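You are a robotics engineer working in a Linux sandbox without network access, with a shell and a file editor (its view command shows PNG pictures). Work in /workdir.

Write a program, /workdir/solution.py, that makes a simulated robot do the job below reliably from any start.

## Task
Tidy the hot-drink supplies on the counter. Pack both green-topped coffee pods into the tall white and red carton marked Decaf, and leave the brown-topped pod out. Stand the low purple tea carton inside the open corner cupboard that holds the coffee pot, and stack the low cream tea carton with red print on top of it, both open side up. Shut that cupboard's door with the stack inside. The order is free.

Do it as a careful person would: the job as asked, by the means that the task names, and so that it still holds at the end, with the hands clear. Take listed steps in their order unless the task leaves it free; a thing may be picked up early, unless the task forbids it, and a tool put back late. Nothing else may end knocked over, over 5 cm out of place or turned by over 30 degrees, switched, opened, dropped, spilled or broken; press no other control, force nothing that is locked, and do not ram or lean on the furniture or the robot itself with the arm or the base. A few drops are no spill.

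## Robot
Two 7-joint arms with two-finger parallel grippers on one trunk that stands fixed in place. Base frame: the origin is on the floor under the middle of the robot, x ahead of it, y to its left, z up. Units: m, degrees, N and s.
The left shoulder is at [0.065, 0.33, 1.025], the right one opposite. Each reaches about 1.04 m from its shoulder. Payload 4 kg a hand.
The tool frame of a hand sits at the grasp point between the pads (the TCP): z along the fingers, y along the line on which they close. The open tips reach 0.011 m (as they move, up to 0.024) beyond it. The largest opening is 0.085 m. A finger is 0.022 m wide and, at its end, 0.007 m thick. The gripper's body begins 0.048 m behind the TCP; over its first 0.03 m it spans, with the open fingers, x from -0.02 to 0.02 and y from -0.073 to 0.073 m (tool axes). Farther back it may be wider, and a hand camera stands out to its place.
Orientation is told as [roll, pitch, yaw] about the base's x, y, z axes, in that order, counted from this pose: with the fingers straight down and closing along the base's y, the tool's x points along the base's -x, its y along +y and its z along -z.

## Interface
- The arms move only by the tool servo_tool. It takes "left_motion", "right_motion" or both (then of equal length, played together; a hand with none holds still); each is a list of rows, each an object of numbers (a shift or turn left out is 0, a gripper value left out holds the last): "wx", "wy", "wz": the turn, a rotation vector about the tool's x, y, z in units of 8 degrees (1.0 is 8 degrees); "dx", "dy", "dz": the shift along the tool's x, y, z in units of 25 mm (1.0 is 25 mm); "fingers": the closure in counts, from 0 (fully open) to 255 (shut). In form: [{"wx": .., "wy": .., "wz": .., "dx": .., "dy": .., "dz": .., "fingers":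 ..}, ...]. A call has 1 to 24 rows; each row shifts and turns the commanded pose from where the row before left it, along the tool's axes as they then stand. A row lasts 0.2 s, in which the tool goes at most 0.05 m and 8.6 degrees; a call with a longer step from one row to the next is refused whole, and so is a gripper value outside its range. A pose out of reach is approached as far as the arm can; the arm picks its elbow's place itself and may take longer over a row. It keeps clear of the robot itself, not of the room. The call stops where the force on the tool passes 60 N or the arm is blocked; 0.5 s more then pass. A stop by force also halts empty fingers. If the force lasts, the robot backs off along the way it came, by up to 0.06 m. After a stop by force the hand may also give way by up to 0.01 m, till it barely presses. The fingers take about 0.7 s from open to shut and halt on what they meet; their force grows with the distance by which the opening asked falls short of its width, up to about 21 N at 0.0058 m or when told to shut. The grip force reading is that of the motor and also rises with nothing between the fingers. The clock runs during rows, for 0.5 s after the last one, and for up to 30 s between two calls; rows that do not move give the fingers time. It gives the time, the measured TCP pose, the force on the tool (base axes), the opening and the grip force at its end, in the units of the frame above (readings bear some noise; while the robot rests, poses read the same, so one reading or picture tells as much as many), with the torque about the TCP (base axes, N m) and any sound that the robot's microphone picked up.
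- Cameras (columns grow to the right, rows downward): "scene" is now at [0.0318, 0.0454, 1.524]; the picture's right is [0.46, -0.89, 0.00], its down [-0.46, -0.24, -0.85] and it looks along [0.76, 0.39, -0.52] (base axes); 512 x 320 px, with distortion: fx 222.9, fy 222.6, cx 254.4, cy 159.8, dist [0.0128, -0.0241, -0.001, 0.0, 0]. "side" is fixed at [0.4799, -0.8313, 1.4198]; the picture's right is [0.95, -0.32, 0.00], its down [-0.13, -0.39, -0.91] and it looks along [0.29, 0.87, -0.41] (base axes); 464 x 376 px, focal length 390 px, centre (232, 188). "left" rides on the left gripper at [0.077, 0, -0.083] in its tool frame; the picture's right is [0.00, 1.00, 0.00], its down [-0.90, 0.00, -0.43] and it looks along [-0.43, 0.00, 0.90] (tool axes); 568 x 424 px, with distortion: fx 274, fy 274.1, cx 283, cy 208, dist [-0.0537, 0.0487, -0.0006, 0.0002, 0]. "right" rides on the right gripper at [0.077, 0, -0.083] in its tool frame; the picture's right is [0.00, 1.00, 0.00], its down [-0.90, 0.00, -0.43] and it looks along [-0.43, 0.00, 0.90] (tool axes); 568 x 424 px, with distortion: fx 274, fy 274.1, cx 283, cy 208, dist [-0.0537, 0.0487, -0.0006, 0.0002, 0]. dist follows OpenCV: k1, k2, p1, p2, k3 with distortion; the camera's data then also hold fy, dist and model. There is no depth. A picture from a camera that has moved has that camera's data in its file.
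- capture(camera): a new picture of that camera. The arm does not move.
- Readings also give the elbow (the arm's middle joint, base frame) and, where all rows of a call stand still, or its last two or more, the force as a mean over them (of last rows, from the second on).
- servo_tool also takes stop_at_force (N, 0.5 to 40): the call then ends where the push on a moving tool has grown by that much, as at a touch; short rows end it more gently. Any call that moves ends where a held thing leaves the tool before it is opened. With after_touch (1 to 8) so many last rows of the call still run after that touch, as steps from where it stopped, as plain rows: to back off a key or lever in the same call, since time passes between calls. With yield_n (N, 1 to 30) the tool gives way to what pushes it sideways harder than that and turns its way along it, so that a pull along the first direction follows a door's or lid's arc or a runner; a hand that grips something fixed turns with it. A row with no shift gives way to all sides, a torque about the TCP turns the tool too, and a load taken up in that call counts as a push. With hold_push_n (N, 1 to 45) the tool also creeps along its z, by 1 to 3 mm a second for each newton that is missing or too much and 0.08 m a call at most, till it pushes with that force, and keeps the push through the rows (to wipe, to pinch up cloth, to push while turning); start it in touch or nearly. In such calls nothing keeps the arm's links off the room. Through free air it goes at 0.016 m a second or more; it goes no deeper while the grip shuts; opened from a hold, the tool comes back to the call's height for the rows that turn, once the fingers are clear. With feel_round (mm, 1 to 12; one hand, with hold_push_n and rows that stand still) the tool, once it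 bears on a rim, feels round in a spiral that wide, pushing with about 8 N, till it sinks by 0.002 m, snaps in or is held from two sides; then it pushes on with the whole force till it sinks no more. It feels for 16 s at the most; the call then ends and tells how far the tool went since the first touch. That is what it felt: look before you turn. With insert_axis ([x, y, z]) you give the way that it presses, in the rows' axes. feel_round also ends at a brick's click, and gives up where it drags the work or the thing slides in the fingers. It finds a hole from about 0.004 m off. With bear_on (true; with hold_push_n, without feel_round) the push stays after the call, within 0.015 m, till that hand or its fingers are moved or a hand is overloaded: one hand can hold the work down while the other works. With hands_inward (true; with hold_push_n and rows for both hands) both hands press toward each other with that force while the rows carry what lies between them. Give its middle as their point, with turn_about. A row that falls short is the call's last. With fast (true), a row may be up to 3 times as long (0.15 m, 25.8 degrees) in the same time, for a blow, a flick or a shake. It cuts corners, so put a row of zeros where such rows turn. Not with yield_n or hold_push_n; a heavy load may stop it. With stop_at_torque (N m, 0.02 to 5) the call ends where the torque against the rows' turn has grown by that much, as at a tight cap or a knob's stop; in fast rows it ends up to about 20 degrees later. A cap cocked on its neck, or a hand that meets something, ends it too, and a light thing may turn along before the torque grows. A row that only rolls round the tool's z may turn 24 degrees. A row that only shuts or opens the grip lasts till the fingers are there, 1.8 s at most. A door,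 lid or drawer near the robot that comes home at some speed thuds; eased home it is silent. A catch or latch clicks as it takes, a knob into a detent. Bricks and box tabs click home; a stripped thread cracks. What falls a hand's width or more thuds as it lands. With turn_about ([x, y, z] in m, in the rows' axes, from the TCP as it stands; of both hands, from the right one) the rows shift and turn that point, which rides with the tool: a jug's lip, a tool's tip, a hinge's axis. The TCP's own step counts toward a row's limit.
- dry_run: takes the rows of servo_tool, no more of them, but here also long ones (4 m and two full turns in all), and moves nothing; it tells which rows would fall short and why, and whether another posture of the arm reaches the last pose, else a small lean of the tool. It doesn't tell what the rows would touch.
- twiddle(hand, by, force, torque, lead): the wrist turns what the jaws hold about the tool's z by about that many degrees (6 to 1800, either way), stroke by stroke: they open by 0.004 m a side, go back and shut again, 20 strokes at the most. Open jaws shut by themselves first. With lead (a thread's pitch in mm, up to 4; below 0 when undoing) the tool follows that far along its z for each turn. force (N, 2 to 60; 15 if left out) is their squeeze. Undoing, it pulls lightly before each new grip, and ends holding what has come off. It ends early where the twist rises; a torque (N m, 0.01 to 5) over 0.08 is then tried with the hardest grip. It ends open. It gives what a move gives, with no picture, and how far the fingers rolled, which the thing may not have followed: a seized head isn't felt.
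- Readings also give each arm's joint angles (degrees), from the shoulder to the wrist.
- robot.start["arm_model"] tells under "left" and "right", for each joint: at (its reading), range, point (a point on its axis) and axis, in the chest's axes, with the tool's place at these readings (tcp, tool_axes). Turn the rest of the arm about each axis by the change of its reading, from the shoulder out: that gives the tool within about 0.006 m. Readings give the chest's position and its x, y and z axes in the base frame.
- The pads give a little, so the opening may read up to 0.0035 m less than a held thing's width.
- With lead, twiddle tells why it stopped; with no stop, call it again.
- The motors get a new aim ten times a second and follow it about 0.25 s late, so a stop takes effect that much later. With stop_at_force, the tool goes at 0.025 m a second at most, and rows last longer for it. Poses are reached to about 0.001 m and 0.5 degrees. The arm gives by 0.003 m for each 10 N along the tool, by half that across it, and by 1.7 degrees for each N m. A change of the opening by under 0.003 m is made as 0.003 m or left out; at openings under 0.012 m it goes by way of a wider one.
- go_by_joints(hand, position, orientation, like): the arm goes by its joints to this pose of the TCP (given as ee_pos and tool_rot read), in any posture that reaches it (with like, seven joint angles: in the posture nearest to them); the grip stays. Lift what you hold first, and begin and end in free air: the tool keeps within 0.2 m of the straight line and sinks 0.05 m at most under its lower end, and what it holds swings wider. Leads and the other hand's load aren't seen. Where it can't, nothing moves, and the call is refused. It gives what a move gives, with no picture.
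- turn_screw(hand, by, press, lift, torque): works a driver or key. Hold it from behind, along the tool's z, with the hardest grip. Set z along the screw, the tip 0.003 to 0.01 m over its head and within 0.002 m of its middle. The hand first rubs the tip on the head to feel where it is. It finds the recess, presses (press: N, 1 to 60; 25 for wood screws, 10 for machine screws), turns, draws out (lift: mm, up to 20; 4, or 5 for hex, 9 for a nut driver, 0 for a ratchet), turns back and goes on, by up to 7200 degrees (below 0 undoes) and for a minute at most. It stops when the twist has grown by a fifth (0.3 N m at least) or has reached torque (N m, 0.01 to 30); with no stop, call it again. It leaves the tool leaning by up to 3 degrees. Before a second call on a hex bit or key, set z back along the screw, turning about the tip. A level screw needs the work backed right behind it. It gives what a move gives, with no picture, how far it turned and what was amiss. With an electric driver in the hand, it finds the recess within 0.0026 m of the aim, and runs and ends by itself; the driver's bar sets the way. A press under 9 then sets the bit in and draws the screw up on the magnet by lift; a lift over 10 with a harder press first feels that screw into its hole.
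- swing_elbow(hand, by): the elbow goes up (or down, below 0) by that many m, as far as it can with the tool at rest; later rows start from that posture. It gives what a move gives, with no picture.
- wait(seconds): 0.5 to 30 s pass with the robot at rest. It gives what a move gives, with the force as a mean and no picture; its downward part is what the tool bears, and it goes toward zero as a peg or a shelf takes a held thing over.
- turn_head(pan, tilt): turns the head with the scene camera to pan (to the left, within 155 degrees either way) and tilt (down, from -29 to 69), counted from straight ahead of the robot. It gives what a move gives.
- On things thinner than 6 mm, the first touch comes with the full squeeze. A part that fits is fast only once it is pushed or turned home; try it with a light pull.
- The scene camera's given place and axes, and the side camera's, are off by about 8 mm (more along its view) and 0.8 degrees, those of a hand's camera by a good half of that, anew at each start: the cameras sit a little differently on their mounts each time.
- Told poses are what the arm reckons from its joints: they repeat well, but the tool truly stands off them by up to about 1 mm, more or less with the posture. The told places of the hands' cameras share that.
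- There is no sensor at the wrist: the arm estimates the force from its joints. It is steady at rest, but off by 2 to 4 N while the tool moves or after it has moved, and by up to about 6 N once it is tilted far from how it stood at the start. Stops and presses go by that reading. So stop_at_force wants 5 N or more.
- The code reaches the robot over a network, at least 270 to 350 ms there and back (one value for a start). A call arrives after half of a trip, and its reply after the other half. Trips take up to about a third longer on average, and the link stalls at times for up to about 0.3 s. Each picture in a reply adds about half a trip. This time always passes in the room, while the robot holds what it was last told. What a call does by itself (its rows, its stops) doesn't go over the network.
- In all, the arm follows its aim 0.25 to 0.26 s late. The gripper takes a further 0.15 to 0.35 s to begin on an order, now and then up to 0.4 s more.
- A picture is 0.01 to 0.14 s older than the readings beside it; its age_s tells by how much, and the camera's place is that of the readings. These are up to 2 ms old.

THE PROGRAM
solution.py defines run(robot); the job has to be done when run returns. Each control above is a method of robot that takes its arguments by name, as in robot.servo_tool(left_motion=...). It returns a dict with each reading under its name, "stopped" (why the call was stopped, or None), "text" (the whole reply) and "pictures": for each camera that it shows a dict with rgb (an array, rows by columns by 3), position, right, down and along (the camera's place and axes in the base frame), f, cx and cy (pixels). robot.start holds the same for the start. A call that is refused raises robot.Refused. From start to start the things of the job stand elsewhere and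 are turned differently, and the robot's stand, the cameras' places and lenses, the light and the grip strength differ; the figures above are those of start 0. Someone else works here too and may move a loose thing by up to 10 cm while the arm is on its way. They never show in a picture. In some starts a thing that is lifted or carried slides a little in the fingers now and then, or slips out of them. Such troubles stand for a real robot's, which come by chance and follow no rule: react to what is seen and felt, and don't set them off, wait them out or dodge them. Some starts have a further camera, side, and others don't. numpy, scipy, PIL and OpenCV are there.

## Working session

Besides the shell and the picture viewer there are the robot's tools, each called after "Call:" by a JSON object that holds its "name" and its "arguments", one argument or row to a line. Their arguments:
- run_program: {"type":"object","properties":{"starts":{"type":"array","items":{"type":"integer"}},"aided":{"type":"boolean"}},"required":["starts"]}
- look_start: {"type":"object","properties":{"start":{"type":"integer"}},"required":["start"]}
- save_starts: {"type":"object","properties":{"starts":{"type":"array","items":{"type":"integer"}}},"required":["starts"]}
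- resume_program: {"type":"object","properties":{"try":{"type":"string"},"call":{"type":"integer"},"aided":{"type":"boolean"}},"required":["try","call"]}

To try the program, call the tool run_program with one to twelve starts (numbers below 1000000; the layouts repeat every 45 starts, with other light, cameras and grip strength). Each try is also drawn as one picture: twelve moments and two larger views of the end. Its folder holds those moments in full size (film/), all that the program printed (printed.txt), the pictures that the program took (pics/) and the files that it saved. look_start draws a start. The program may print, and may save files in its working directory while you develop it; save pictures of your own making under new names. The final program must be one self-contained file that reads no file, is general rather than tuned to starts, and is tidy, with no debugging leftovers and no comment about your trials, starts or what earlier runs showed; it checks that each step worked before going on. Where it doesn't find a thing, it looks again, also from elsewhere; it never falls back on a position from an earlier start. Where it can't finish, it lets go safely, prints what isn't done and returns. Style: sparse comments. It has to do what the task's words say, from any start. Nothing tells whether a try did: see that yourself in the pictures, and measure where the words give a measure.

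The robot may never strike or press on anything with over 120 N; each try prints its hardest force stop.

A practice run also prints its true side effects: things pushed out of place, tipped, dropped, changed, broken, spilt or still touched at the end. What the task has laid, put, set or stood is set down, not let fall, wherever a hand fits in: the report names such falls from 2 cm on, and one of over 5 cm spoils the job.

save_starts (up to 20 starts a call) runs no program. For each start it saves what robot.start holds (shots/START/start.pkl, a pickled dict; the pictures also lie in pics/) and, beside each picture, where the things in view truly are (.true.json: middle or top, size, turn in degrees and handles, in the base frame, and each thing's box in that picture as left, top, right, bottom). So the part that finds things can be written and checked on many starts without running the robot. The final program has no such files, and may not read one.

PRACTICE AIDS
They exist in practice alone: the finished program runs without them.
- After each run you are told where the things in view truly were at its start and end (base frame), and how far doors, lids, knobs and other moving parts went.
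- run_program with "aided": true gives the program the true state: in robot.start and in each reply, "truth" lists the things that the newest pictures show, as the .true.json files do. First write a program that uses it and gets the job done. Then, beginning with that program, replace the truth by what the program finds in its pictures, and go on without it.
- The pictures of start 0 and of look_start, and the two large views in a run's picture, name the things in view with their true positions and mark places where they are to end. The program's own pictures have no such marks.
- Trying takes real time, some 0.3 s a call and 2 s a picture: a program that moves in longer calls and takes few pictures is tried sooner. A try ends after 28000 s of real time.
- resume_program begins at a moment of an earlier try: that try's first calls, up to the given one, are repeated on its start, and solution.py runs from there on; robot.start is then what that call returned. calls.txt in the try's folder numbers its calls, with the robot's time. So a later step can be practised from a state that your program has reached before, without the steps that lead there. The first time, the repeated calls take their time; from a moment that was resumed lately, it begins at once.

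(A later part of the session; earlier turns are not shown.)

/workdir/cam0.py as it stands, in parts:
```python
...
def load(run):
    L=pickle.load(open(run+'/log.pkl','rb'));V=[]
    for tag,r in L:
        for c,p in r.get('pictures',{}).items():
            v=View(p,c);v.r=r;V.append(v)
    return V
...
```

```bash
cd /workdir; cat src/c1_view.py src/c3_finder.py
```

```text
def blur(image, sigma):
    return cv2.GaussianBlur(image, (0, 0), sigma)


class Grid:
    """A level raster over a frame: rows along its x, columns along its y."""

    def __init__(self, frame, xs, ys, cell):
        self.frame, self.cell, self.low = frame, cell, np.array([xs[0], ys[0]])
        self.shape = (int((xs[1] - xs[0]) / cell), int((ys[1] - ys[0]) / cell))

    def points(self, z, cells=None):
        cells = np.moveaxis(np.indices(self.shape), 0, -1) if cells is None else np.asarray(cells)
        return self.frame(np.concatenate([self.low + cells * self.cell, np.full((*cells.shape[:-1], 1), z)], -1))

    def cells(self, points):
        return (self.frame.inv()(points)[..., :2] - self.low) / self.cell

    def fill(self, corners):
        outline = np.int32(np.round(self.cells(corners)[:, ::-1] * 16))
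        return cv2.fillPoly(np.zeros(self.shape, np.uint8), [outline], 1, shift=4) > 0


class View:
    """One picture with its camera; mount is the camera's estimated shift and turn on its bracket."""

    def __init__(self, camera, picture, mount, balls):
        self.camera, self.mount = camera, mount
        self.rgb = np.float32(picture["rgb"])
        axes = np.column_stack([picture["right"], picture["down"], picture["along"]])
        self.told = Pose(picture["position"], Rotation.from_matrix(axes).as_matrix())
        self.focal = np.array([picture["f"], picture.get("fy", picture["f"])])
        self.centre = np.array([picture["cx"], picture["cy"]])
        self.dist = np.array(picture.get("dist", np.zeros(5)), float)
        self.clear = self.unhidden(balls)
        self.fields, self.agreement = {}, None

    @property
    def pose(self):
        return self.told * Pose(self.mount[:3], turn(self.mount[3:]))

    def project(self, points):
        local = self.pose.inv()(points)
        depth = np.maximum(local[..., 2], 1e-3)
        x, y = local[..., 0] / depth, local[..., 1] / depth
        r = np.minimum(x * x + y * y, 2.2)
        k1, k2, p1, p2, k3 = self.dist
        gain = 1 + r * (k1 + r * (k2 + r * k3))
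        bent = np.stack([x * gain + p2 * (r + 2 * x * x) + 2 * p1 * x * y,
                         y * gain + p1 * (r + 2 * y * y) + 2 * p2 * x * y], -1)
        return np.where(local[..., 2:] > 1e-3, np.clip(bent * self.focal + self.centre, -1e4, 1e4), -1e4)

    def sights(self, pixels):
        """Lines of sight in the camera's own axes."""
        K = np.array([[self.focal[0], 0, self.centre[0]], [0, self.focal[1], self.centre[1]], [0, 0, 1]])
        flat = cv2.undistortPointsIter(np.float64(pixels).reshape(-1, 1, 2), K, self.dist, None, None, (3, 20, 1e-8))
        return np.c_[flat[:, 0], np.ones(len(flat))]

    def onto(self, pixels, z):
        pose = self.pose
        rays = self.sights(pixels) @ pose.R.T
        return pose.p + rays * (z - pose.p[2]) / np.minimum(rays[:, 2:], -1e-3)

    def unhidden(self, balls):
        """The pixels that the robot itself does not cover."""
        rows, columns = self.rgb.shape[:2]
        rays = self.sights(np.moveaxis(np.mgrid[2:rows:4, 2:columns:4][::-1], 0, -1))
        rays /= np.linalg.norm(rays, axis=1, keepdims=True)
        centres = self.pose.inv()(balls[:, :3])
        beyond = (centres ** 2).sum(1) - balls[:, 3] ** 2
        hit = (rays @ centres[beyond > 0].T > np.sqrt(beyond[beyond > 0])).any(1)
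        hidden = cv2.resize(np.float32(hit.reshape(len(range(2, rows, 4)), -1)), (columns, rows)) > 0.3
        if self.camera in HANDS:
            grey = blur(self.rgb.mean(2), 1.5)
            dark = cv2.morphologyEx(np.uint8(grey < 0.42 * np.percentile(grey, 75)), cv2.MORPH_OPEN, np.ones((9, 9)))
            near = cv2.dilate(np.uint8(hidden), np.ones((41, 41)))
            hidden |= cv2.dilate(dark & near, np.ones((7, 7))) > 0
        clear = np.zeros((rows, columns), np.float32)
        clear[2:-2, 2:-2] = ~hidden[2:-2, 2:-2]
        return clear

    def hide(self, points):
        """Blanks out the body that spans these points."""
        outline = cv2.convexHull(np.int32(self.project(points)))
        cv2.fillPoly(self.clear, [outline], 0)
        cv2.polylines(self.clear, [outline], True, 0, 9)
        self.fields, self.agreement = {}, None

    @staticmethod
    def at(image, pixels):
        flat = np.float32(pixels).reshape(-1, 2)
        rows = np.resize(flat, (len(flat) // 1000 + 1, 1000, 2))
        values = cv2.remap(image, rows, None, cv2.INTER_LINEAR).reshape(-1, *image.shape[2:])
        return values[:len(flat)].reshape(np.shape(pixels)[:-1] + image.shape[2:])

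    def sees(self, points):
        return self.at(self.clear, self.project(points)) > 0.5

    def plan(self, grid, z):
        """The picture as it would lie on the level z, and where it shows that level."""
        pixels = self.project(grid.points(z))
        return self.at(self.rgb, pixels), self.at(self.clear, pixels) > 0.9

    @cached_property
    def colours(self):
        """Masks of the colours that tell the things apart, after taking out the camera's cast."""
        soft = blur(self.rgb, 0.7)
        r, g, b = np.moveaxis(soft, 2, 0)
        stone = (self.clear > 0) & (r > b) & (r < 1.35 * g) & (r < 1.9 * b) & (g > 60) & (r < 245)
        gain = np.median(soft[stone] / g[stone][:, None], 0) if stone.sum() > 3000 else GRANITE_TINT
        r, g, b = np.moveaxis(soft * np.clip(GRANITE_TINT / gain, 0.85, 1.2), 2, 0) + 4
        masks = dict(green=(g > 1.06 * r + 6) & (g > 1.04 * b) & (g > 30),
                     brown=(r > 1.4 * g) & (g > 1.15 * b) & (r < 3.2 * g) & (r > 45),
                     purple=(b > 1.3 * g) & (r > 1.1 * g) & (b > 0.95 * r))
        return {name: np.float32(mask) for name, mask in masks.items()}

    def edges(self, sigma):
        """A blurred field of doubled edge direction, in which speckle averages out, and what is in clear sight."""
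        if not self.fields:
            soft = blur(np.sqrt(self.rgb + 4), 0.8)
            gx, gy = (cv2.Sobel(soft, cv2.CV_32F, *order, scale=1 / 8) for order in ((1, 0), (0, 1)))
            xx, yy, xy = (gx * gx).sum(2), (gy * gy).sum(2), (gx * gy).sum(2)
            scale = self.clear / (cv2.dilate(xx + yy, np.ones((5, 5))) + 0.12)
            self.fields[0] = np.dstack([(xx - yy) * scale, 2 * xy * scale])
        sigma = min((0.6, 1.5, 3, 6, 12), key=lambda level: abs(np.log(level / sigma)))
        if sigma not in self.fields:
            self.fields[sigma] = np.dstack([blur(self.fields[0], sigma) * max(1, 0.8 * sigma), self.clear])
        return self.fields[sigma]


def speckle(image, shown, sigma):
    """Strength of spots, as against plain faces and straight edges."""
    grey = blur(np.log(image.mean(2) + 12), 0.7)
    inner = np.float32(cv2.erode(np.uint8(shown), np.ones((5, 5))))
    gx, gy = (cv2.Sobel(grey, cv2.CV_32F, *order, scale=1 / 8) * inner for order in ((1, 0), (0, 1)))
    size = np.hypot(gx, gy) + 0.03
    weight = blur(inner, sigma) + 1e-3
    xx, yy, xy = (blur(a * b / size ** 2, sigma) / weight for a, b in ((gx, gx), (gy, gy), (gx, gy)))
    return np.sqrt(np.maximum(0, xx + yy - np.hypot(xx - yy, 2 * xy))), inner > 0


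def stances(kind, tumbled):
    """The ways in which a thing can rest, each as its tilt, its middle's height and the headings to try."""
    if kind not in ("green", "brown"):
        size = DECAF_SIZE if kind == "decaf" else TEA_SIZE
        return [(np.eye(3), size[2] / 2, np.arange(0, 90 if kind == "decaf" else 180, 7.5))]
    if not tumbled:
        return [(np.eye(3), POD_SIZE[2] / 2, [0])]
    return [(turn((np.pi, 0, 0)), POD_SIZE[2] / 2, [0]), (turn((0, np.radians(80), 0)), 0.021, np.arange(0, 360, 15))]


def imprint(view, thing):
    """The edges that the view shows on the thing, laid onto its faces."""
    field = view.edges(1.5)
    outline = cv2.convexHull(np.int32(view.project(thing.pose(SHAPES[thing.kind].points))))
    inside = cv2.dilate(cv2.fillPoly(np.zeros_like(view.clear), [outline], 1), np.ones((5, 5)))
    strength = np.hypot(field[..., 0], field[..., 1]) * inside * cv2.erode(view.clear, np.ones((5, 5)))
    crests = np.where(field[..., 0] > 0.1, cv2.dilate(strength, np.ones((1, 9))), cv2.dilate(strength, np.ones((9, 1))))
    rows, columns = np.nonzero((strength == crests) & (strength > 0.15))
    if len(rows) < 40:
        raise Failed(f"the {thing.name} cannot be made out between the fingers")
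    strongest = np.argsort(-strength[rows, columns])[:1200:4]
    rows, columns = rows[strongest], columns[strongest]
    across = np.arctan2(field[rows, columns, 1], field[rows, columns, 0]) / 2
    pixels, along = np.c_[columns, rows], 2 * np.c_[-np.sin(across), np.cos(across)]
    camera, half = thing.pose.inv() * view.pose, thing.size / 2 * (0.96, 0.9, 1)
    rays = view.sights(pixels) @ camera.R.T
    crossings = np.sort([(side * half - camera.p) / rays for side in (-1, 1)], 0)
    near, far = crossings[0].max(1), crossings[1].min(1)
    hollow = (abs(camera.p + near[:, None] * rays)[:, :2] < half[:2] - 0.009).all(1) & (not thing.is_pod)
    depth = np.where(hollow, far, near)[:, None]
    return Wire(zip(*(camera(view.sights(pixels + side * along) * depth) for side in (-1, 1))), 1)


def track(marks, view, tool, seat):
    """Where an imprinted thing now sits between the fingers, in which it can slide and pivot; and how well that fits."""
    fits = []
    for pivot in (0, 0.15, -0.15, 0.3, -0.3, 0.45, -0.45):
        pivoted = Pose((0, 0, 0), turn((0, pivot, 0))) * seat
        local = pivoted.inv()
        shifts, turns = (local.R * (0.004, 0.0015, 0.004)).T, (local.R * (0.015, 0.06, 0.015)).T
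        freedom = np.block([[shifts, np.zeros((3, 3))], [np.cross(local.p, turns), turns]])
        pose, score = marks.fit([view], tool * pivoted, freedom, count=200, trust=0.2)
        fits.append((tool.inv() * pose, score - (0.05 if pivot else 0)))
    return max(fits, key=lambda fit: fit[1])


class Finder:
    """Lays the things' shapes over pictures and judges how well they fit."""

    def __init__(self, room):
        self.room, self.granite = room, Granite(room)

    def unobstructed(self, thing, views, others, part=0.0):
        """The views that take in more than this part of the thing, with little in front of it."""
        blocks = self.room.blocks() + self.room.door_blocks() + [other.block() for other in others]
        points, share = thing.pose(SHAPES[thing.kind].walls[::5, :3]), np.linspace(0.1, 1, 50)[:, None]
        return [view for view in views for shown in [points[view.sees(points)]] if len(shown) > part * len(points)
                and (clearance(blocks, view.pose.p + share * (shown[:, None] - view.pose.p), 0) > -0.008).mean() > 0.4 + part / 2]

    def evidence(self, thing, views):
        """The length of its edges in sight, and the shares of them that fit, of its colour and of bare worktop."""
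        shape, pose = SHAPES[thing.kind], thing.pose
        found, shown = shape.match(views, pose.p[None], pose.R[None], 0.6).sum((1, 2))
        skin, tint = (shape.top, thing.kind) if thing.is_pod else (shape.walls, "purple")
        points, core = pose(skin[:, :3]), pose(0.7 * shape.walls[:, :3])
        tinted, bare = [], []
        for view in views:
            towards = view.pose.p - points
            facing = (towards * (skin[:, 3:] @ pose.R.T)).sum(1) > 0.15 * np.linalg.norm(towards, axis=1)
            tinted += list(view.at(view.colours[tint], view.project(points))[facing & view.sees(points)])
            bare += list(self.granite.bare(view, core)[view.sees(core)])
        return shown, found / (shown + 40), np.mean(tinted) if len(tinted) > 8 else None, np.sum(bare) / (len(bare) + 5)

    def merit(self, thing, views, expected):
        """Above zero if the pictures show the thing at its pose, below if they show that it is not there."""
        shown, fit, colour, bare = self.evidence(thing, views)
        outline = (fit * (shown + 40) - 0.16 * shown) / np.sqrt(shown + 150) - 8 * max(0, bare - 0.25)
        if colour is None:
            return outline
        tint = -20 * max(0, colour - 0.1) if thing.kind in ("cream", "decaf") else min(2.5, 12 * (colour - 0.3))
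        # Glare can bleach a thing, so a clear outline is enough where one was expected; nowhere else.
        if expected and outline > SURE:
            return outline + max(0, tint)
        return min(0, outline + tint) if tint < -2 else outline + tint

    def refit(self, thing, views, others, trust=0.0):
        """The thing where it fits best near its pose, with its merit."""
        views = self.unobstructed(thing, views, others)
        if not views:
            return thing, 0
        freedom = sliding(thing.pose, 0.005, 0 if thing.is_pod and abs(thing.pose.R[2, 2]) > 0.9 else 0.07)
        fitted = Thing(thing.kind, SHAPES[thing.kind].fit(views, thing.pose, freedom, trust=trust)[0])
        overlaps = clearance([other.block() for other in others], fitted.pose.p[None], 0) < 0.008
        return fitted, -9 if overlaps else self.merit(fitted, views, trust > 0)

    def spots(self, region):
        """Points on the worktop and on the cupboard's shelf, within a region (centre, radius) if one is given."""
        worktop = Grid(self.room.worktop, (-0.45, 0.58), (-0.73, 0.5), 0.007)
        outline = self.room.worktop(np.c_[WORKTOP_OUTLINE, np.zeros(len(WORKTOP_OUTLINE))])
        levels = [worktop.points(COUNTER_Z)[worktop.fill(outline)],
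                  Grid(self.room.cupboard, (0, 0.25), (-0.15, 0.15), 0.007).points(SHELF_Z).reshape(-1, 3)]
        return [points[np.linalg.norm((points - region[0])[:, :2], axis=1) < region[1]] if region else points for points in levels]

    def guesses(self, kind, views, others, spots, stance):
        """The likeliest poses among those that neither bare worktop nor another thing rules out."""
        shape, (tilt, height, headings) = SHAPES[kind], stance
        blocks = [other.block() for other in others]

        def solid(points):
            return ~np.any([self.granite.bare(view, points) for view in views], 0)

        spots = spots + height * UP
        spots = spots[solid(spots) & np.any([view.sees(spots) for view in views], 0) & (clearance(blocks, spots[:, None], 0) > 0.012)]
        core = 0.7 * shape.walls[::7, :3]
        ranked = []
        for R in turn(np.radians(headings)[:, None] * UP) @ tilt:
            p = spots[solid(spots[:, None] + core @ R.T).mean(1) > 0.7] if len(spots) else spots
            if len(p):
                found, shown = shape.match(views, p, np.tile(R, (len(p), 1, 1)), 3).sum(1)
                gain = found - 0.04 * shown
                if kind in ("green", "brown") and R[2, 2] > 0.9:
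                    gain += 60 * sum(view.at(view.colours[kind], view.project(p[:, None] + shape.top[::4, :3])).mean(1) for view in views)
                ranked += [(gain[i], Pose(p[i], R)) for i in np.argsort(-gain)[:200]]
        kept = []
        for _, pose in sorted(ranked, key=lambda guess: -guess[0])[:600]:
            if len(kept) < 5 and all(shift > 0.02 or twist > 0.4 for shift, twist in map(pose.gap, kept)):
                kept.append(pose)
        return kept

    def search(self, kind, views, others, region=None, tumbled=False):
        """The best find of a thing of this kind, with its merit."""
        finds = [(None, 0)]
        for spots in self.spots(region):
            for stance in stances(kind, tumbled) if len(spots) and max(merit for _, merit in finds) < 3 * SURE else ():
                finds += [self.refit(Thing(kind, pose), views, others) for pose in self.guesses(kind, views, others, spots, stance)]
        return max(finds, key=lambda find: find[1])
```

```bash
cd /workdir; cat rp.py lg.py; cat > t28.py <<'E'
import resource,runpy,sys
sys.argv=['rp.py','020_start11']
try: runpy.run_path('rp.py',run_name='__main__')
except BaseException as e: print(type(e),e)
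print('peak MB',resource.getrusage(resource.RUSAGE_SELF).ru_maxrss/1024)
E
ls -la runs/020_start11/log.pkl; time python t28.py | tail -4
```

```text
"""replay: python rp.py run [stop_call] ; with PROF=1 profiles. Leaves job in globals for `exec`ed extra script."""
import os,sys,pickle,time
os.environ['OMP_NUM_THREADS']=os.environ['OPENBLAS_NUM_THREADS']='1'
RUN=sys.argv[1];STOP=int(sys.argv[2]) if len(sys.argv)>2 else 10**9
exec(compile(open(RUN+'/solution.py').read(),RUN+'/solution.py','exec'))
class Stop(BaseException): pass
class Fake:
    class Refused(Exception): pass
    def __init__(s):
        s.start=pickle.load(open(RUN+'/start.pkl','rb'));s.L=pickle.load(open(RUN+'/log.pkl','rb'));s.i=0
    def __getattr__(s,name):
        if name.startswith('_'): raise AttributeError(name)
        def f(**a):
            if s.i>=min(STOP,len(s.L)): raise Stop()
            c,r=s.L[s.i]
            if c!=name: print('DIVERGED',s.i,c,name);raise Stop()
            s.i+=1;return {k:v for k,v in r.items() if k!='args'}
        return f
robot=Fake();job=Job(robot)
def go():
    try: job.tidy()
    except Stop: pass
if os.environ.get('PROF'):
    import cProfile,pstats
    cProfile.run('go()','/tmp/prof');pstats.Stats('/tmp/prof').sort_stats('cumulative').print_stats("solution.py",60)
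else: go()
if len(sys.argv)>3: exec(open(sys.argv[3]).read())
import pickle,sys,numpy as np
np.set_printoptions(precision=3,suppress=True,linewidth=220)
L=pickle.load(open(sys.argv[1]+'/log.pkl','rb'))
name=sys.argv[3] if len(sys.argv)>3 else None
for rg in sys.argv[2].split(','):
  a,b=map(int,rg.split('-'));print('--')
  for i,(c,r) in list(enumerate(L))[a:b]:
    A=r['args'];h=A.get('hand') or A.get('camera') or ('left' if 'left_motion' in A else 'right')
    s=f"{i} {c[:5]} {h[0]} t={r.get('t',0):.0f}"
    if c!='capture' and h+'_ee_pos' in r: s+=f" {np.array(r[h+'_ee_pos'])} F{r[h+'_force']} op{r[h+'_opening']} g{r[h+'_finger_force']} {(r['stopped'] or '')[-70:][:40]}"
    m=A.get(h+'_motion')
    if m: s+=' n%d'%len(m)+(' f%d'%m[0]['fingers'] if 'fingers' in m[0] else '')
    if 'like' in A: s+=' dq%.0f'%abs(np.array(A['like'])-r[h+'_joint angles']).max()+' '+str(np.round(r[h+'_joint angles']))
    if name:
        T=r.get('truth') or [];T=T['things'] if isinstance(T,dict) else T
        P=np.array(r.get(h+'_ee_pos',[0,0,0]));T=[t for t in T if name in t['name']]
        if T and c!='capture':
            t=min(T,key=lambda t:np.linalg.norm(P-t['centre']));s+=' '+str((t['centre'],t.get('yaw'),t.get('tilt')))
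    print(s)
-rw-r--r-- 1 agent agent 56431725 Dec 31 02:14 runs/020_start11/log.pkl
<class 'FileNotFoundError'> [Errno 2] No such file or directory: '020_start11/solution.py'
peak MB 13.1328125
real	0m0.069s
user	0m0.027s
sys	0m0.016s
```

```bash
cd /workdir; python lg.py 020_start14 131-141 "tea box" | cut -c1-330; echo;  python lg.py 020_start4 102-108 | cut -c1-250
```

```text
Traceback (most recent call last):
  File "/workdir/lg.py", line 3, in <module>
    L=pickle.load(open(sys.argv[1]+'/log.pkl','rb'))
                  ~~~~^^^^^^^^^^^^^^^^^^^^^^^^^^^^^
FileNotFoundError: [Errno 2] No such file or directory: '020_start14/log.pkl'
Traceback (most recent call last):
  File "/workdir/lg.py", line 3, in <module>
    L=pickle.load(open(sys.argv[1]+'/log.pkl','rb'))
                  ~~~~^^^^^^^^^^^^^^^^^^^^^^^^^^^^^
FileNotFoundError: [Errno 2] No such file or directory: '020_start4/log.pkl'
```

```bash
cd /workdir; sed -i "s#'020_start11'#'runs/020_start11'#" t28.py; time python t28.py | tail -4;  python lg.py runs/020_start14 131-141 "tea box" | cut -c1-330; echo;  python lg.py runs/020_start4 102-108 | cut -c1-250; grep -h squeeze runs/020*/printed.txt | awk '$5>0.055{print $5,$6}' | sort | tr '\n' ';'
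```

```text
the left arm was stopped (left hand): the arm was blocked (upper arm on something outside); the commanded pose is now the measured one
[224 t657 r78] door seen None
[225 t662 r82] door left [0.   0.65 0.   1.2  0.  ]
peak MB 699.375
--
131 servo l t=413 [0.655 0.222 0.942] F[1.0, -0.6, -0.8] op0.0852 g0.4  n11 ([0.701, 0.239, 0.929], 20.0, 0)
132 captu l t=0
133 servo l t=415 [0.655 0.221 0.942] F[0.8, 0.0, -2.2] op0.0684 g0.1  n1 f51 ([0.701, 0.238, 0.929], 20.0, 0)
134 servo l t=417 [0.655 0.221 0.943] F[0.9, -0.1, -1.6] op0.0612 g25.2  n1 f61 ([0.702, 0.238, 0.929], 20.0, 0)
135 servo l t=418 [0.655 0.222 0.943] F[0.7, -0.5, 1.1] op0.0619 g12.4  n1 f71 ([0.702, 0.238, 0.929], 20.0, 0)
136 servo l t=420 [0.655 0.222 0.942] F[0.5, -1.7, -0.8] op0.0604 g8.8  n1 f82 ([0.703, 0.238, 0.929], 20.0, 0)
137 servo l t=422 [0.655 0.221 0.942] F[0.4, -1.9, -0.9] op0.0595 g20.4  n1 f92 ([0.703, 0.238, 0.929], 20.0, 0)
138 servo l t=424 [0.656 0.223 0.986] F[0.6, -0.8, -3.8] op0.0592 g20.9  n5 ([0.704, 0.24, 0.973], 20.0, 0)
139 captu l t=0
140 servo l t=430 [0.562 0.507 1.005] F[0.9, -1.5, -2.4] op0.0592 g20.0  n14 ([0.599, 0.543, 0.992], 45.0, 1)

--
102 servo l t=320 [0.666 0.285 0.941] F[0.7, 0.9, -0.6] op0.0684 g0.2  n1 f51
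103 servo l t=322 [0.666 0.285 0.942] F[0.3, 0.0, -0.1] op0.0633 g29.5  n1 f61
104 servo l t=324 [0.666 0.285 0.942] F[0.2, -0.1, -0.4] op0.0648 g9.7  n1 f71
105 servo l t=325 [0.665 0.285 0.942] F[0.1, -0.2, 2.6] op0.0636 g21.9  n1 f82
106 servo l t=327 [0.666 0.287 0.985] F[-1.0, 0.0, -3.4] op0.0636 g21.5  n5
107 captu l t=0
0.0595 20.4;0.0635 18.3;0.0636 21.9;0.064 12.3;0.064 12.6;0.064 12.6;0.064 12.8;0.0644 14.1;0.0644 15.0;0.0644 17.2;0.0645 11.1;0.0647 10.8;0.0648 14.4;0.0648 14.7;0.0648 14.8;0.0648 15.6;
real	1m23.151s
user	1m23.153s
sys	0m2.497s
```

```bash
cd /workdir; cat > t29.py <<'E'
import pickle,glob,numpy as np,gc
for f in sorted(glob.glob('runs/0*/log.pkl')):
    try: L=pickle.load(open(f,'rb'))
    except Exception as e: continue
    seq=[];out=[]
    for i,(c,r) in enumerate(L):
        A=r.get('args') or {};h='left' if 'left_motion' in A else 'right';m=A.get(h+'_motion')
        if m and 'fingers' in m[0] and len(m)<=4 and 45<=m[0]['fingers']:
            seq.append((m[0]['fingers'],r[h+'_opening'],r[h+'_finger_force'],'CRACK' if 'crack' in str(r.get('heard')) else ''))
        else:
            if seq and seq[0][0]<65 and 0.056<seq[-1][1]<0.068:
                nx=[(rr[hh+'_opening'],rr[hh+'_finger_force']) for cc,rr in L[i:i+1] if hh+'_opening' in rr]
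                out.append(' '.join('%d:%.1f/%.0f%s'%(a,b*1000,g,k) for a,b,g,k in seq)+' -> '+str(nx))
            seq=[]
        hh=h
    if out: print(f[5:-8]);[print('   ',o) for o in out[:4]]
    del L;gc.collect()
E
python t29.py; grep -n "TEA_SIZE =\|TEA_SIZE,\|POD_SIZE =" src/*.py | head -3; grep -n "widths" src/e_plan.py
```

```text
016_start24
    48:69.2/0 57:66.4/0 66:65.2/5 -> [(0.072, 0.0)]
    63:65.2/4 -> [(0.072, 0.0)]
018_start24
    51:68.5/0 61:65.7/1 71:64.4/11 -> [(0.064, 10.7)]
    51:68.0/0 61:65.7/2 71:64.4/11 -> [(0.064, 10.7)]
    51:68.0/0 61:65.7/3 71:64.8/12 -> [(0.0648, 12.4)]
019_start0
    51:68.3/1 61:66.0/2 71:64.8/10 82:63.6/18 -> [(0.0636, 17.2)]
    51:68.3/0 61:64.4/18 -> [(0.066, 1.0)]
    51:68.3/0 61:64.4/18 -> [(0.066, 0.3)]
    51:68.0/0 61:65.6/2 71:64.8/10 82:64.4/19 -> [(0.0644, 19.4)]
019_start14
    51:68.4/0 61:65.5/2 71:64.0/13 -> [(0.064, 12.7)]
    51:68.4/0 61:65.5/2 71:64.3/15 -> [(0.0643, 14.9)]
    51:68.4/0 61:65.5/1 71:64.8/12 -> [(0.0648, 12.3)]
    51:68.4/0 61:66.0/2 71:64.8/16 -> [(0.0648, 15.2)]
019_start26
    51:68.3/0 61:65.7/2 71:64.4/18 -> [(0.0644, 18.1)]
    51:68.0/0 61:66.0/2 71:64.4/18 -> [(0.0644, 17.2)]
    51:68.3/0 61:61.7/24 -> [(0.0647, 0.0)]
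    51:68.0/0 61:65.3/1 71:62.7/8 82:61.1/22 -> [(0.0611, 22.4)]
019_start40
    51:68.4/0 61:63.6/20 -> [(0.0684, 0.1)]
    51:68.4/0 61:65.6/1 71:64.4/11 -> [(0.0644, 10.6)]
    51:68.0/0 61:64.4/22 -> [(0.0656, 1.3)]
    51:68.4/0 61:66.0/1 71:64.8/11 -> [(0.0648, 11.6)]
019_start5
    51:68.5/0 61:63.4/26 -> [(0.0653, 1.5)]
    51:68.5/0 61:65.6/1 71:64.3/8 82:63.7/20 -> [(0.0624, 15.9)]
    51:68.5/0 61:65.6/1 71:64.3/8 82:63.4/19 -> [(0.0634, 19.1)]
    51:67.8/0 61:65.6/2 71:65.3/12 -> [(0.0653, 10.7)]
019_start8
    51:68.4/0 61:65.5/2 71:64.1/14 -> [(0.0641, 13.6)]
    51:68.4/0 61:65.5/2 71:64.3/19 -> [(0.0643, 19.0)]
020_start10
    51:68.4/0 61:64.5/17 71:65.1/7 82:64.5/11 -> [(0.0645, 11.8)]
    51:68.1/0 61:66.0/1 71:65.1/9 82:64.8/15 -> [(0.0648, 14.5)]
020_start11
    51:68.3/0 61:65.5/1 71:64.0/13 -> [(0.064, 12.3)]
    51:68.3/0 61:65.5/1 71:64.0/12 -> [(0.064, 12.9)]
    51:68.3/0 61:65.5/2 71:64.4/17 -> [(0.0644, 17.0)]
020_start14
    51:68.4/0 61:61.2/25 71:61.9/12 82:60.4/9CRACK 92:59.5/20 -> [(0.0592, 20.9)]
    51:68.4/0 61:66.0/2 71:64.8/15 -> [(0.0648, 15.0)]
020_start2
    51:68.0/0 61:65.6/1 71:64.4/8 82:64.0/13 -> [(0.064, 12.4)]
    51:68.0/0 61:65.6/1 71:64.8/8 82:64.0/13 -> [(0.064, 12.4)]
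    51:68.4/0 61:64.4/18 71:64.8/8 82:64.4/15 -> [(0.0644, 15.1)]
020_start3
    51:68.4/0 61:63.6/26 71:64.4/14 -> [(0.0644, 14.2)]
    51:68.0/0 61:66.0/3 71:64.8/16 -> [(0.0648, 15.8)]
020_start4
    51:68.4/0 61:63.3/30 71:64.8/10 82:63.6/22 -> [(0.0636, 21.5)]
    51:68.4/0 61:65.9/2 71:64.8/14 -> [(0.0648, 13.9)]
020_start6
    51:67.9/0 61:65.5/2 71:64.4/9 82:63.5/18 -> [(0.0632, 18.5)]
    51:67.9/0 61:66.1/3 71:64.7/11 -> [(0.0647, 10.4)]
src/a_geom.py:22:TEA_SIZE = np.array([0.14, 0.066, 0.078])
src/a_geom.py:24:POD_SIZE = np.array([0.049, 0.049, 0.04])
7:    widths: tuple
```

```bash
cd /workdir; cat src/e_plan.py
```

```text
@dataclass
class Grip:
    tool: Pose
    jaws: float
    widths: tuple
    cost: float


@dataclass
class Way:
    """Poses to pass in straight legs; the postures at the first and the last, on the way there, and planned to follow."""
    poses: list
    cost: float
    aim: object = None
    first: np.ndarray = None
    last: np.ndarray = None
    spaces: list = None
    margin: float = 0.0
    path: np.ndarray = None
    sequel: np.ndarray = None


@dataclass
class Hold:
    """The thing's pose in the tool's frame: as it was taken, as last seen, and as it will be once it stands level."""
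    hand: str
    thing: Thing
    grip: Grip
    marks: Wire
    taken: Pose
    seen: Pose
    seat: Pose


@dataclass
class Stroke:
    """A push with shut fingers on the door's outer face; slants are the fingers' angles to its normal."""
    start: float
    end: float
    radius: float
    height: float
    pitch: float
    roll: float
    slants: tuple

    def pose(self, room, angle, gap=0.0):
        door = room.door(angle)
        slant = np.interp(angle, (self.end, self.start), self.slants[::-1])
        R = aim(door.yaw + np.pi / 2 + slant, self.pitch, self.roll)
        tips = hand_balls(0)[-4:] * (1, 0, 1, 1) + (0, 0, 0, 0.002)
        reach = (tips[:, :3] @ R.T @ door.R[:, 1] + tips[:, 3]).max()
        return Pose(door((self.radius, DOOR_FACES[0] - reach - gap, self.height)), R)


def ahead_of(tool):
    """The level direction in which the hand faces."""
    return np.cross(UP, tool.R[:, 1]) / np.linalg.norm(tool.R[:2, 1])


def spun(pose, about, angle):
    R = turn(UP * angle)
    return Pose(about + R @ (pose.p - about), R @ pose.R)


def pick_poses(tool):
    """Stand-off, above the grip, the grip, lifted."""
    return [tool.shifted(0.075 * UP - 0.04 * ahead_of(tool)), tool.shifted(0.055 * UP), tool, tool.shifted(LIFT * UP)]


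def pod_grips(pod, shoulder):
    """At the top of a pod that stands on either end; along or across one that lies."""
    facing, axis = bearing(pod.pose.p - shoulder), pod.pose.R[:, 2]
    if abs(axis[2]) > 0.7:
        swerves, height = np.radians(np.arange(-100, 101, 20)), 0.02
    else:
        swerves, height = wrap(bearing(axis) - facing + np.radians([0, 90, 180, 270])), 0.009
    grips = []
    for swerve, pitch in itertools.product(swerves, np.radians([88, 74, 60, 48, 38, 28, 20])):
        R = aim(facing + swerve, pitch)
        grips.append(Grip(Pose(pod.pose.p + height * UP - 0.005 * R[:, 2], R), 0.078, (0.03, 0.052),
                          0.3 * abs(pitch - 1.0) + 0.1 * abs(swerve)))
    return grips


def width_grips(carton):
    """Across the carton near one end, with the palm just clear of its rim."""
    grips = []
    for end, pitch in itertools.product((0, np.pi), np.radians([25, 32, 39, 46, 55, 70, 88])):
        yaw, below = carton.pose.yaw + end, 0.027
        inward = min(0.07, (0.033 - below * np.sin(pitch)) / np.cos(pitch))
        at = carton.top - below * UP + (inward - TEA_SIZE[0] / 2) * heading(yaw)
        grips.append(Grip(Pose(at, aim(yaw, pitch)), FULL_OPENING, (0.05, 0.068), 0.5 * abs(pitch - 0.68)))
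    return grips


def wall_grips(carton):
    """On an end wall, with one finger inside the carton."""
    grips = []
    for end, side, pitch in itertools.product((-1, 1), (-1, 1), np.radians([30, 45, 60, 80])):
        yaw = carton.pose.yaw + side * np.pi / 2
        below = np.interp(pitch, np.radians([30, 45, 80]), (-0.004, 0, 0.006))
        at = carton.top + end * 0.066 * heading(carton.pose.yaw) - below * UP - 0.004 * np.cos(pitch) * heading(yaw)
        lean = turn(-0.09 * end * heading(carton.pose.yaw + np.pi / 2))
        grips.append(Grip(Pose(at, lean @ aim(yaw, pitch)), 0.04, (0.001, 0.008), 0.8 + 0.8 * abs(pitch - 1.0)))
    return grips


class Planner:
    """Chooses grips, postures and routes among the furniture and the things as they were last seen."""

    def __init__(self, body, scene):
        self.body, self.scene = body, scene
        self.rests, self.parkings = {}, {}

    def space(self, hand, jaws, without=(), load=(), door=None, actual=False):
        """Unless actual, the other arm is taken to have gone to its rest."""
        room, other = self.scene.room, other_hand(hand)
        arm = self.body.arms[other].blocks(self.body.posture(other) if actual else self.rests[other])
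        furniture = np.array(room.blocks() + room.door_blocks(door))
        furniture[:, -1] += 0 if self.scene.finder else 0.015
        loose = [thing.block() for thing in self.scene.things if thing not in without] + self.scene.unknown
        return Space(self.body.arms[hand], [*furniture, *arm], loose, jaws, load)

    def firm_grips(self, thing, hand):
        return pod_grips(thing, self.body.arms[hand].shoulder) if thing.is_pod else width_grips(thing)

    def any_grips(self, thing, hand):
        return self.firm_grips(thing, hand) + ([] if thing.is_pod else wall_grips(thing))

    def feasible(self, hand, ways, spaces, near, seeds=10, margin=0.004):
        """The ways that the arm can follow, cheapest first; spaces holds the room for each leg."""
        arm = self.body.arms[hand]
        first, index = arm.postures([way.poses[0] for way in ways], near, seeds) if ways else ((), ())
        if not len(first):
            return []
        q, least, strain = first, spaces[0].room(first), arm.strain(first)
        for leg, space in enumerate([None, *spaces][:len(ways[0].poses)]):
            if leg:
                q, room, tight = space.track(q, [[ways[i].poses[leg]] for i in index])
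                least, strain = np.minimum(least, room), np.maximum(strain, tight)
            good = (least > margin) & (strain < 1.1)
            if not good.any():
                return []
            first, index, q, least, strain = first[good], index[good], q[good], least[good], strain[good]
        cost = 1.5 * strain + 40 * np.maximum(0, 0.02 - least) + 0.08 * abs(first - near).sum(1)
        found = [Way(ways[i].poses, ways[i].cost + c, ways[i].aim, a, b, spaces, margin)
                 for i, c, a, b in zip(index, cost, first, q)]
        return sorted(found, key=lambda way: way.cost)

    def works_from(self, hand, way, q):
        """Whether the way can also be followed from this posture at its first pose."""
        found = self.feasible(hand, [way], way.spaces, q, 1, 0.6 * way.margin)
        return bool(found) and abs(found[0].first - q).max() < 0.1 and (way.sequel is None or abs(way.first - q).max() < 0.9)

    def choose_rests(self):
        for hand, side in zip(HANDS, (0.33, -0.42)):
            ways = [Way([Pose((x, side + y, z), aim(0, np.radians(pitch)))], abs(x - 0.31) + abs(y))
                    for x in (0.26, 0.31, 0.36) for y in (-0.06, 0, 0.06) for z in (1.25, 1.3) for pitch in (65, 85)]
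            space = self.space(hand, FULL_OPENING, actual=True)
            found = self.feasible(hand, ways, [space], self.body.posture(hand), 6, 0.05)
            self.rests[hand] = found[0].first if found else self.body.posture(hand)
            self.parkings[hand] = found[:1]

    def viewpoints(self, hand, target, facing, distance, pitch):
        ways = []
        for swerve, dip, back in itertools.product((-0.6, -0.3, 0, 0.3, 0.6), (-0.25, 0, 0.25, 0.5), (0, 0.07, 0.14)):
            R = aim(facing + swerve, pitch + dip)
            ways.append(Way([Pose(target - R @ ((distance + back) * SIGHT + CAMERA_AT), R)], 1.5 * abs(swerve) + abs(dip) + 2 * back))
        return self.feasible(hand, ways, [self.space(hand, FULL_OPENING)], self.body.posture(hand), 6, 0.04)

    def picks(self, hand, thing, grips):
        found = []
        for jaws in {grip.jaws for grip in grips}:
            ways = [Way(pick_poses(grip.tool), grip.cost, grip) for grip in grips if grip.jaws == jaws]
            found += self.feasible(hand, ways, [self.space(hand, jaws, [thing])] * 3, self.body.posture(hand))
        return sorted(found, key=lambda way: way.cost)

    def places(self, hand, thing, tool, goal, near, instead_of=None):
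        """Ways to bring the thing, held by a tool at that pose, to the goal."""
        held, load = thing.pose.inv() * tool, thing.balls(tool)
        ways = [Way(goal.poses(spot * held), cost, spot) for spot, cost in goal.spots(thing)]
        bare = self.space(hand, goal.jaws, [thing, instead_of, goal.support])
        ways = self.feasible(hand, ways, [self.space(hand, goal.jaws, [thing, instead_of], load), bare, bare], near, 6)
        for way in ways:
            way.cost += 0.6 * (abs(way.first - near).max() > 2.2)
        return sorted(ways, key=lambda way: way.cost)

    def carry(self, hand, thing, tool, q0, q1):
        """A route that keeps the thing upright and over the worktop, and low for as long as there is room."""
        arm, middle = self.body.arms[hand], tool.inv()(thing.pose.p)
        space = self.space(hand, FULL_OPENING, [thing], thing.balls(tool))

        def over(p, R):
            return self.scene.room.inset(p + R @ middle) > 0.01

        end, descent = arm.pose(q1), [q1]
        for pose in end.steps_to(end.shifted(min(0, arm.pose(q0).p[2] - end.p[2]) * UP), 0.015, 1):
            q, error = arm.solve(pose.p, pose.R, descent[-1], 4)
            if error[0] > 1e-3 or space.room(q)[0] < 0.015 or arm.strain(q)[0] > 0.9:
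                break
            descent.append(q[0])
        for rise in [descent[::-1]] * (len(descent) > 3) + [[q1]]:
            path = space.route(q0, rise[0], 0.015, tool.R.T @ UP, over)
            if path is not None:
                return space, np.vstack([path, *rise])
        return space, None

    def transfer(self, thing, grips_for, goal, tries=8):
        """The cheapest hand and pick from which the thing can also be brought to the goal."""
        options = [(way.cost, hand, way) for hand in HANDS if goal.within_reach(self.body.arms[hand])
                   for way in self.picks(hand, thing, grips_for(thing, hand))]
        plans, hopeless = [], set()
        for cost, hand, pick in sorted(options, key=lambda option: option[0]):
            tool = pick.aim.tool
            kind = (hand, round(tool.R[2, 2], 2), pick.aim.jaws, 0 if thing.is_pod else id(pick.aim))
            if kind in hopeless:
                continue
            if len(plans) >= tries or plans and cost > min(plan[0] for plan in plans):
                break
            places = self.places(hand, thing, tool, goal, pick.last)
            if not places:
                hopeless.add(kind)
            plans += [(cost + place.cost, hand, pick, place) for place in places[:1]]
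        for cost, hand, pick, place in sorted(plans, key=lambda plan: plan[0]):
            pick.path = self.space(hand, pick.aim.jaws).route(self.body.posture(hand), pick.first, 0.02)
            if pick.path is not None and self.carry(hand, thing, pick.aim.tool, pick.last, place.first)[1] is not None:
                pick.sequel = place.first
                return hand, pick
        return None

    def free_spots(self, thing, xs, ys, yaws):
        """Upright poses on the worktop that leave room round the thing."""
        room, others = self.scene.room, [other.block() for other in self.scene.besides(thing)]
        shape = Thing(thing.kind, Pose.flat(0, 0, 0)).balls(Pose.flat(0, 0, 0))
        spots = [room.worktop * Pose.flat(x, y, yaw, COUNTER_Z + thing.size[2] / 2) for x in xs for y in ys for yaw in yaws]
        gaps = clearance(others + room.door_blocks(), np.array([spot(shape[:, :3]) for spot in spots]), shape[:, 3])
        return [(spot, 5 * max(0, 0.1 - gap)) for spot, gap in zip(spots, gaps)
                if gap > 0.035 and room.inset(spot(shape[:, :3])).min() > 0.04]

    def refuges(self, thing):
        """Places to set down a held thing, the nearer the better."""
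        spots = self.free_spots(thing, (0.1, 0.17, 0.24), np.arange(-0.56, 0.2, 0.08), np.radians(np.arange(0, 180, 30)))
        return sorted(((spot, cost + np.linalg.norm(spot.p - thing.pose.p)) for spot, cost in spots), key=lambda s: s[1])[:60]

    def free_below(self, thing):
        room, points = self.scene.room, thing.pose(SHAPES[thing.kind].points)
        points[:, 2] = SHELF_Z + 0.005
        blocks = [other.block() for other in self.scene.besides(thing)] + room.door_blocks()
        return room.inset(points).min() > 0.005 and clearance(blocks, points, 0) > 0.015

    def stations(self, thing, goal):
        """Places on the worktop from which a hand can take the thing on to its goal."""
        standing = Thing(thing.kind, Pose.flat(*thing.pose.p[:2], 0, COUNTER_Z + thing.size[2] / 2))
        finishes = []
        for hand in HANDS:
            for grip in {round(grip.tool.R[2, 2], 2): grip for grip in self.firm_grips(standing, hand)}.values():
                places = self.places(hand, standing, grip.tool, goal, self.rests[hand], thing)
                finishes += [(grip.cost + place.cost, hand, grip, place.first) for place in places[:1]]
        if not finishes:
            return []
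        _, hand, grip, near = min(finishes, key=lambda finish: finish[0])
        spots = self.free_spots(thing, (0.1, 0.17, 0.24), np.arange(-0.52, 0.06, 0.08), np.radians(np.arange(0, 360, 20)))
        ways = [Way(pick_poses(spot * standing.pose.inv() * grip.tool), cost, spot) for spot, cost in spots]
        best = {}
        for way in self.feasible(hand, ways, [self.space(hand, grip.jaws, [thing])] * 3, near, 3, 0.015):
            best.setdefault(id(way.aim), (way.aim, way.cost))
        return list(best.values())[:40]

    def stack_headings(self):
        """Headings for the lower carton that leave a hand room to set the upper one on it."""
        cupboard, headings = self.scene.room.cupboard, []
        for swerve in np.radians([-24, -12, 0, 12, 24]):
            upper = Thing("cream", cupboard * Pose.flat(*STACK_SPOT, swerve, SHELF_Z + 1.5 * TEA_SIZE[2]))
            ways = [Way(OnShelf(self.scene, []).poses(grip.tool), 0) for grip in width_grips(upper)[:2]]
            if any(self.feasible(hand, ways, [self.space(hand, FULL_OPENING, self.scene.things)] * 3, self.rests[hand], 10, 0.012)
                   for hand in HANDS):
                headings.append(swerve)
        return headings or [0]

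    def door_stroke(self):
        """The hand and way that push the door shut, or else a good part of the way."""
        room = self.scene.room
        start, options = room.door_angle, []
        for end in (0, 0.45 * start):
            angles = np.linspace(start, end, 2 + int((start - end) / 0.15))
            ways = []
            for spot, pitch, roll, *slants in itertools.product(((0.34, 1.06), (0.34, 1.12), (0.275, 0.99)), (0.2, 0.5, 0.65, 0.8),
                                                                (0, 0.8, 1.57, -1.57), (0, 0.5, 1.0, 1.2), (-0.45, 0, 0.3)):
                stroke = Stroke(start, end, *spot, pitch, roll, slants)
                poses = [stroke.pose(room, start, 0.04), *(stroke.pose(room, angle) for angle in angles), stroke.pose(room, end, 0.06)]
                ways.append(Way(poses, 0.2 * np.abs(slants).sum() + 3 * (0.34 - spot[0]) + 0.8 * (end > 0), stroke))
            for hand in HANDS:
                spaces = [self.space(hand, 0, door=angle - 0.08) for angle in (*angles, end)]
                options += [(hand, way) for way in self.feasible(hand, ways, spaces, self.body.posture(hand), 6, 0.006)]
        for hand, way in sorted(options, key=lambda option: option[1].cost)[:40]:
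            way.path = self.space(hand, 0).route(self.body.posture(hand), way.first, 0.012)
            if way.path is not None:
                return hand, way
        raise Failed("there is no way to push the door")
```

```bash
cd /workdir; sed -n 128,140p runs/020_start14/calls.txt; cat > solution.py <<'E'
import numpy as np
def run(robot):
    def show(tag,r):
        T=r.get('truth') or [];T=T['things'] if isinstance(T,dict) else T
        print(tag,'t%.1f'%r['t'],r['left_opening'],r['left_finger_force'],r['left_force'],r.get('heard') or '',[(t['centre'],t['yaw']) for t in T if t['name']=='tea box'][:1])
    def jaw(n): show('f%d'%n,robot.servo_tool(left_motion=[{'fingers':n}]))
    def w(): show('  w',robot.wait(seconds=0.5))
    robot.capture(camera='left')
    for seq in ([51,72],[72],[45,68],[51,76],[55,65],[51,61,71,82]):
        for n in seq: jaw(n)
        w();w()
        robot.capture(camera='left')
        jaw(20);print()
E
```

```text
128 405.1 s servo_tool
129 405.6 s capture
130 407.8 s servo_tool
131 408.3 s capture
132 412.7 s servo_tool
133 413.1 s capture
134 415.4 s servo_tool
135 417.1 s servo_tool
136 418.5 s servo_tool
137 420.2 s servo_tool
138 421.8 s servo_tool
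139 423.8 s servo_tool
140 424.2 s capture
```

Call:
{"name": "resume_program", "arguments": {
  "try": "020_start14",
  "call": 133,
  "aided": true
}}

```text
start 14: the program ran to its end; ended at 460 s after 38 calls; force stops 0; side effects: none; picture: runs/021_start14/film.png
truly, at the start (base frame, m): decaf coffee pod middle [0.559, 0.112, 0.91], turned 177.0 degrees; coffee pod box middle [0.784, -0.107, 0.965], turned 102.0 degrees; decaf coffee pod middle [0.571, -0.107, 0.91], turned -48.0 degrees; tea box middle [0.772, 0.225, 0.929], turned 86.0 degrees; appliance garage top [0.757, 0.775, 0.91], turned -45.0 degrees; tea box middle [0.9, 0.149, 0.929], turned 41.0 degrees; appliance garage door middle [0.338, 0.635, 1.098], turned to 95.0 degrees (shut 0.0, open 95.0); microwave start button middle [0.325, 0.597, 1.385], slid to -0.0 (shut 0.0, open 0.002); microwave stop button middle [0.281, 0.597, 1.385], slid to -0.0 (shut 0.0, open 0.002); microwave time dial middle [0.303, 0.588, 1.507], turned to 0.0 degrees (shut 0.0, open 330.0)
truly, at the end (base frame, m): decaf coffee pod middle [0.78, -0.11, 0.953], turned 157.0 degrees; coffee pod box middle [0.784, -0.107, 0.965], turned 102.0 degrees; decaf coffee pod middle [0.774, -0.114, 0.913], turned -2.0 degrees; tea box middle [0.704, 0.238, 0.929], turned 20.0 degrees; appliance garage top [0.757, 0.775, 0.91], turned -45.0 degrees; tea box middle [0.9, 0.149, 0.929], turned 41.0 degrees; appliance garage door middle [0.338, 0.635, 1.098], turned to 95.0 degrees (shut 0.0, open 95.0); utensil cabinet top drawer middle [0.664, -0.088, 0.763], slid to 0.0 (shut 0.0, open 0.39); corner cabinet drawer middle [0.467, 0.559, 0.766], slid to 0.0 (shut 0.0, open 0.38)
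truly, parts that move: appliance garage door turns from 0 (shut) to 95 (open) degrees: 95 at the start, 95 to 95 on the way, 95 at the end; microwave start button slides from 0 (shut) to 2 (open) mm: -0 at the start, -0 to -0 on the way, -0 at the end; microwave stop button slides from 0 (shut) to 2 (open) mm: -0 at the start, -0 to -0 on the way, -0 at the end; microwave time dial turns from 0 (shut) to 330 (open) degrees: 0 at the start, 0 to 0 on the way, 0 at the end; utensil cabinet top drawer slides from 0 (shut) to 390 (open) mm: 0 at the start, 0 to 0 on the way, 0 at the end; microwave door turns from 0 (shut) to 100 (open) degrees: 0 at the start, 0 to 0 on the way, 0 at the end; gas range front left knob turns from 0 (shut) to 160 (open) degrees: 0 at the start, 0 to 0 on the way, 0 at the end; corner cabinet drawer slides from 0 (shut) to 380 (open) mm: 0 at the start, 0 to 0 on the way, 0 at the end
f51 t415.2 0.0684 0.0 [1.8, -0.1, -1.5]  [([0.701, 0.238, 0.929], 20.0)]
f72 t416.6 0.0643 11.2 [1.2, -1.1, -0.7]  [([0.702, 0.238, 0.929], 20.0)]
  w t417.9 0.0643 11.0 [1.3, -1.2, -0.5]  [([0.702, 0.238, 0.929], 20.0)]
  w t419.2 0.0643 11.4 [1.2, -1.4, -0.7]  [([0.702, 0.238, 0.929], 20.0)]
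f20 t421.3 0.0788 0.1 [1.0, -0.3, -0.8]  [([0.702, 0.238, 0.929], 20.0)]

f72 t422.7 0.0643 11.8 [0.2, -0.7, -0.4]  [([0.702, 0.238, 0.929], 20.0)]
  w t424.0 0.0643 11.9 [0.4, -1.0, -0.2]  [([0.702, 0.238, 0.929], 20.0)]
  w t425.4 0.0643 12.1 [0.5, -0.9, -0.1]  [([0.702, 0.238, 0.929], 20.0)]
f20 t427.2 0.0788 0.0 [0.6, -0.4, -0.9]  [([0.702, 0.238, 0.929], 20.0)]

f45 t428.6 0.0708 0.2 [0.8, -0.5, -0.8]  [([0.702, 0.238, 0.929], 20.0)]
f68 t430.0 0.0648 7.1 [0.5, -0.6, -0.6]  [([0.702, 0.238, 0.929], 20.0)]
  w t431.4 0.0648 7.1 [0.4, -0.3, -0.6]  [([0.702, 0.238, 0.929], 20.0)]
  w t432.7 0.0648 7.4 [0.4, -0.6, -0.5]  [([0.702, 0.238, 0.929], 20.0)]
f20 t434.5 0.0785 0.0 [0.8, -0.6, -0.9]  [([0.702, 0.238, 0.929], 20.0)]

f51 t435.9 0.0684 0.1 [0.8, -0.5, -0.9]  [([0.702, 0.238, 0.929], 20.0)]
f76 t437.4 0.064 16.7 [0.5, -0.7, -0.5]  [([0.703, 0.238, 0.929], 20.0)]
  w t438.7 0.064 15.8 [0.5, -1.1, -0.3]  [([0.703, 0.238, 0.929], 20.0)]
  w t440.0 0.064 16.8 [-0.1, -0.8, -1.0]  [([0.703, 0.238, 0.929], 20.0)]
f20 t441.9 0.0785 0.1 [0.6, -0.4, -0.7]  [([0.703, 0.238, 0.929], 20.0)]

f55 t443.3 0.0672 0.0 [0.6, -0.4, -0.6]  [([0.703, 0.238, 0.929], 20.0)]
f65 t444.8 0.0648 6.2 [0.3, 0.5, -0.7]  [([0.703, 0.239, 0.929], 20.0)]
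  w t446.1 0.0648 6.4 [0.5, 0.6, -0.7]  [([0.703, 0.239, 0.929], 20.0)]
  w t447.5 0.0648 5.6 [0.2, 0.8, -0.6]  [([0.703, 0.239, 0.929], 20.0)]
f20 t449.3 0.0788 0.1 [0.7, 0.3, -0.8]  [([0.703, 0.239, 0.929], 20.0)]

f51 t450.7 0.0688 0.0 [0.8, 0.3, -0.9]  [([0.703, 0.239, 0.929], 20.0)]
f61 t452.2 0.0655 2.9 [0.7, 0.3, -0.8]  [([0.703, 0.239, 0.929], 20.0)]
f71 t453.6 0.0643 11.4 [0.2, 0.1, -0.5]  [([0.703, 0.239, 0.929], 20.0)]
f82 t455.5 0.0628 22.3 [0.2, -0.8, -0.5]  [([0.704, 0.239, 0.929], 20.0)]
  w t456.9 0.0628 22.5 [0.5, -0.3, -0.4]  [([0.704, 0.239, 0.929], 20.0)]
  w t458.2 0.0628 22.7 [-0.1, 0.5, -0.1]  [([0.704, 0.239, 0.929], 20.0)]
f20 t460.2 0.0792 0.1 [1.2, 0.5, 0.3]  [([0.704, 0.238, 0.929], 20.0)]
```

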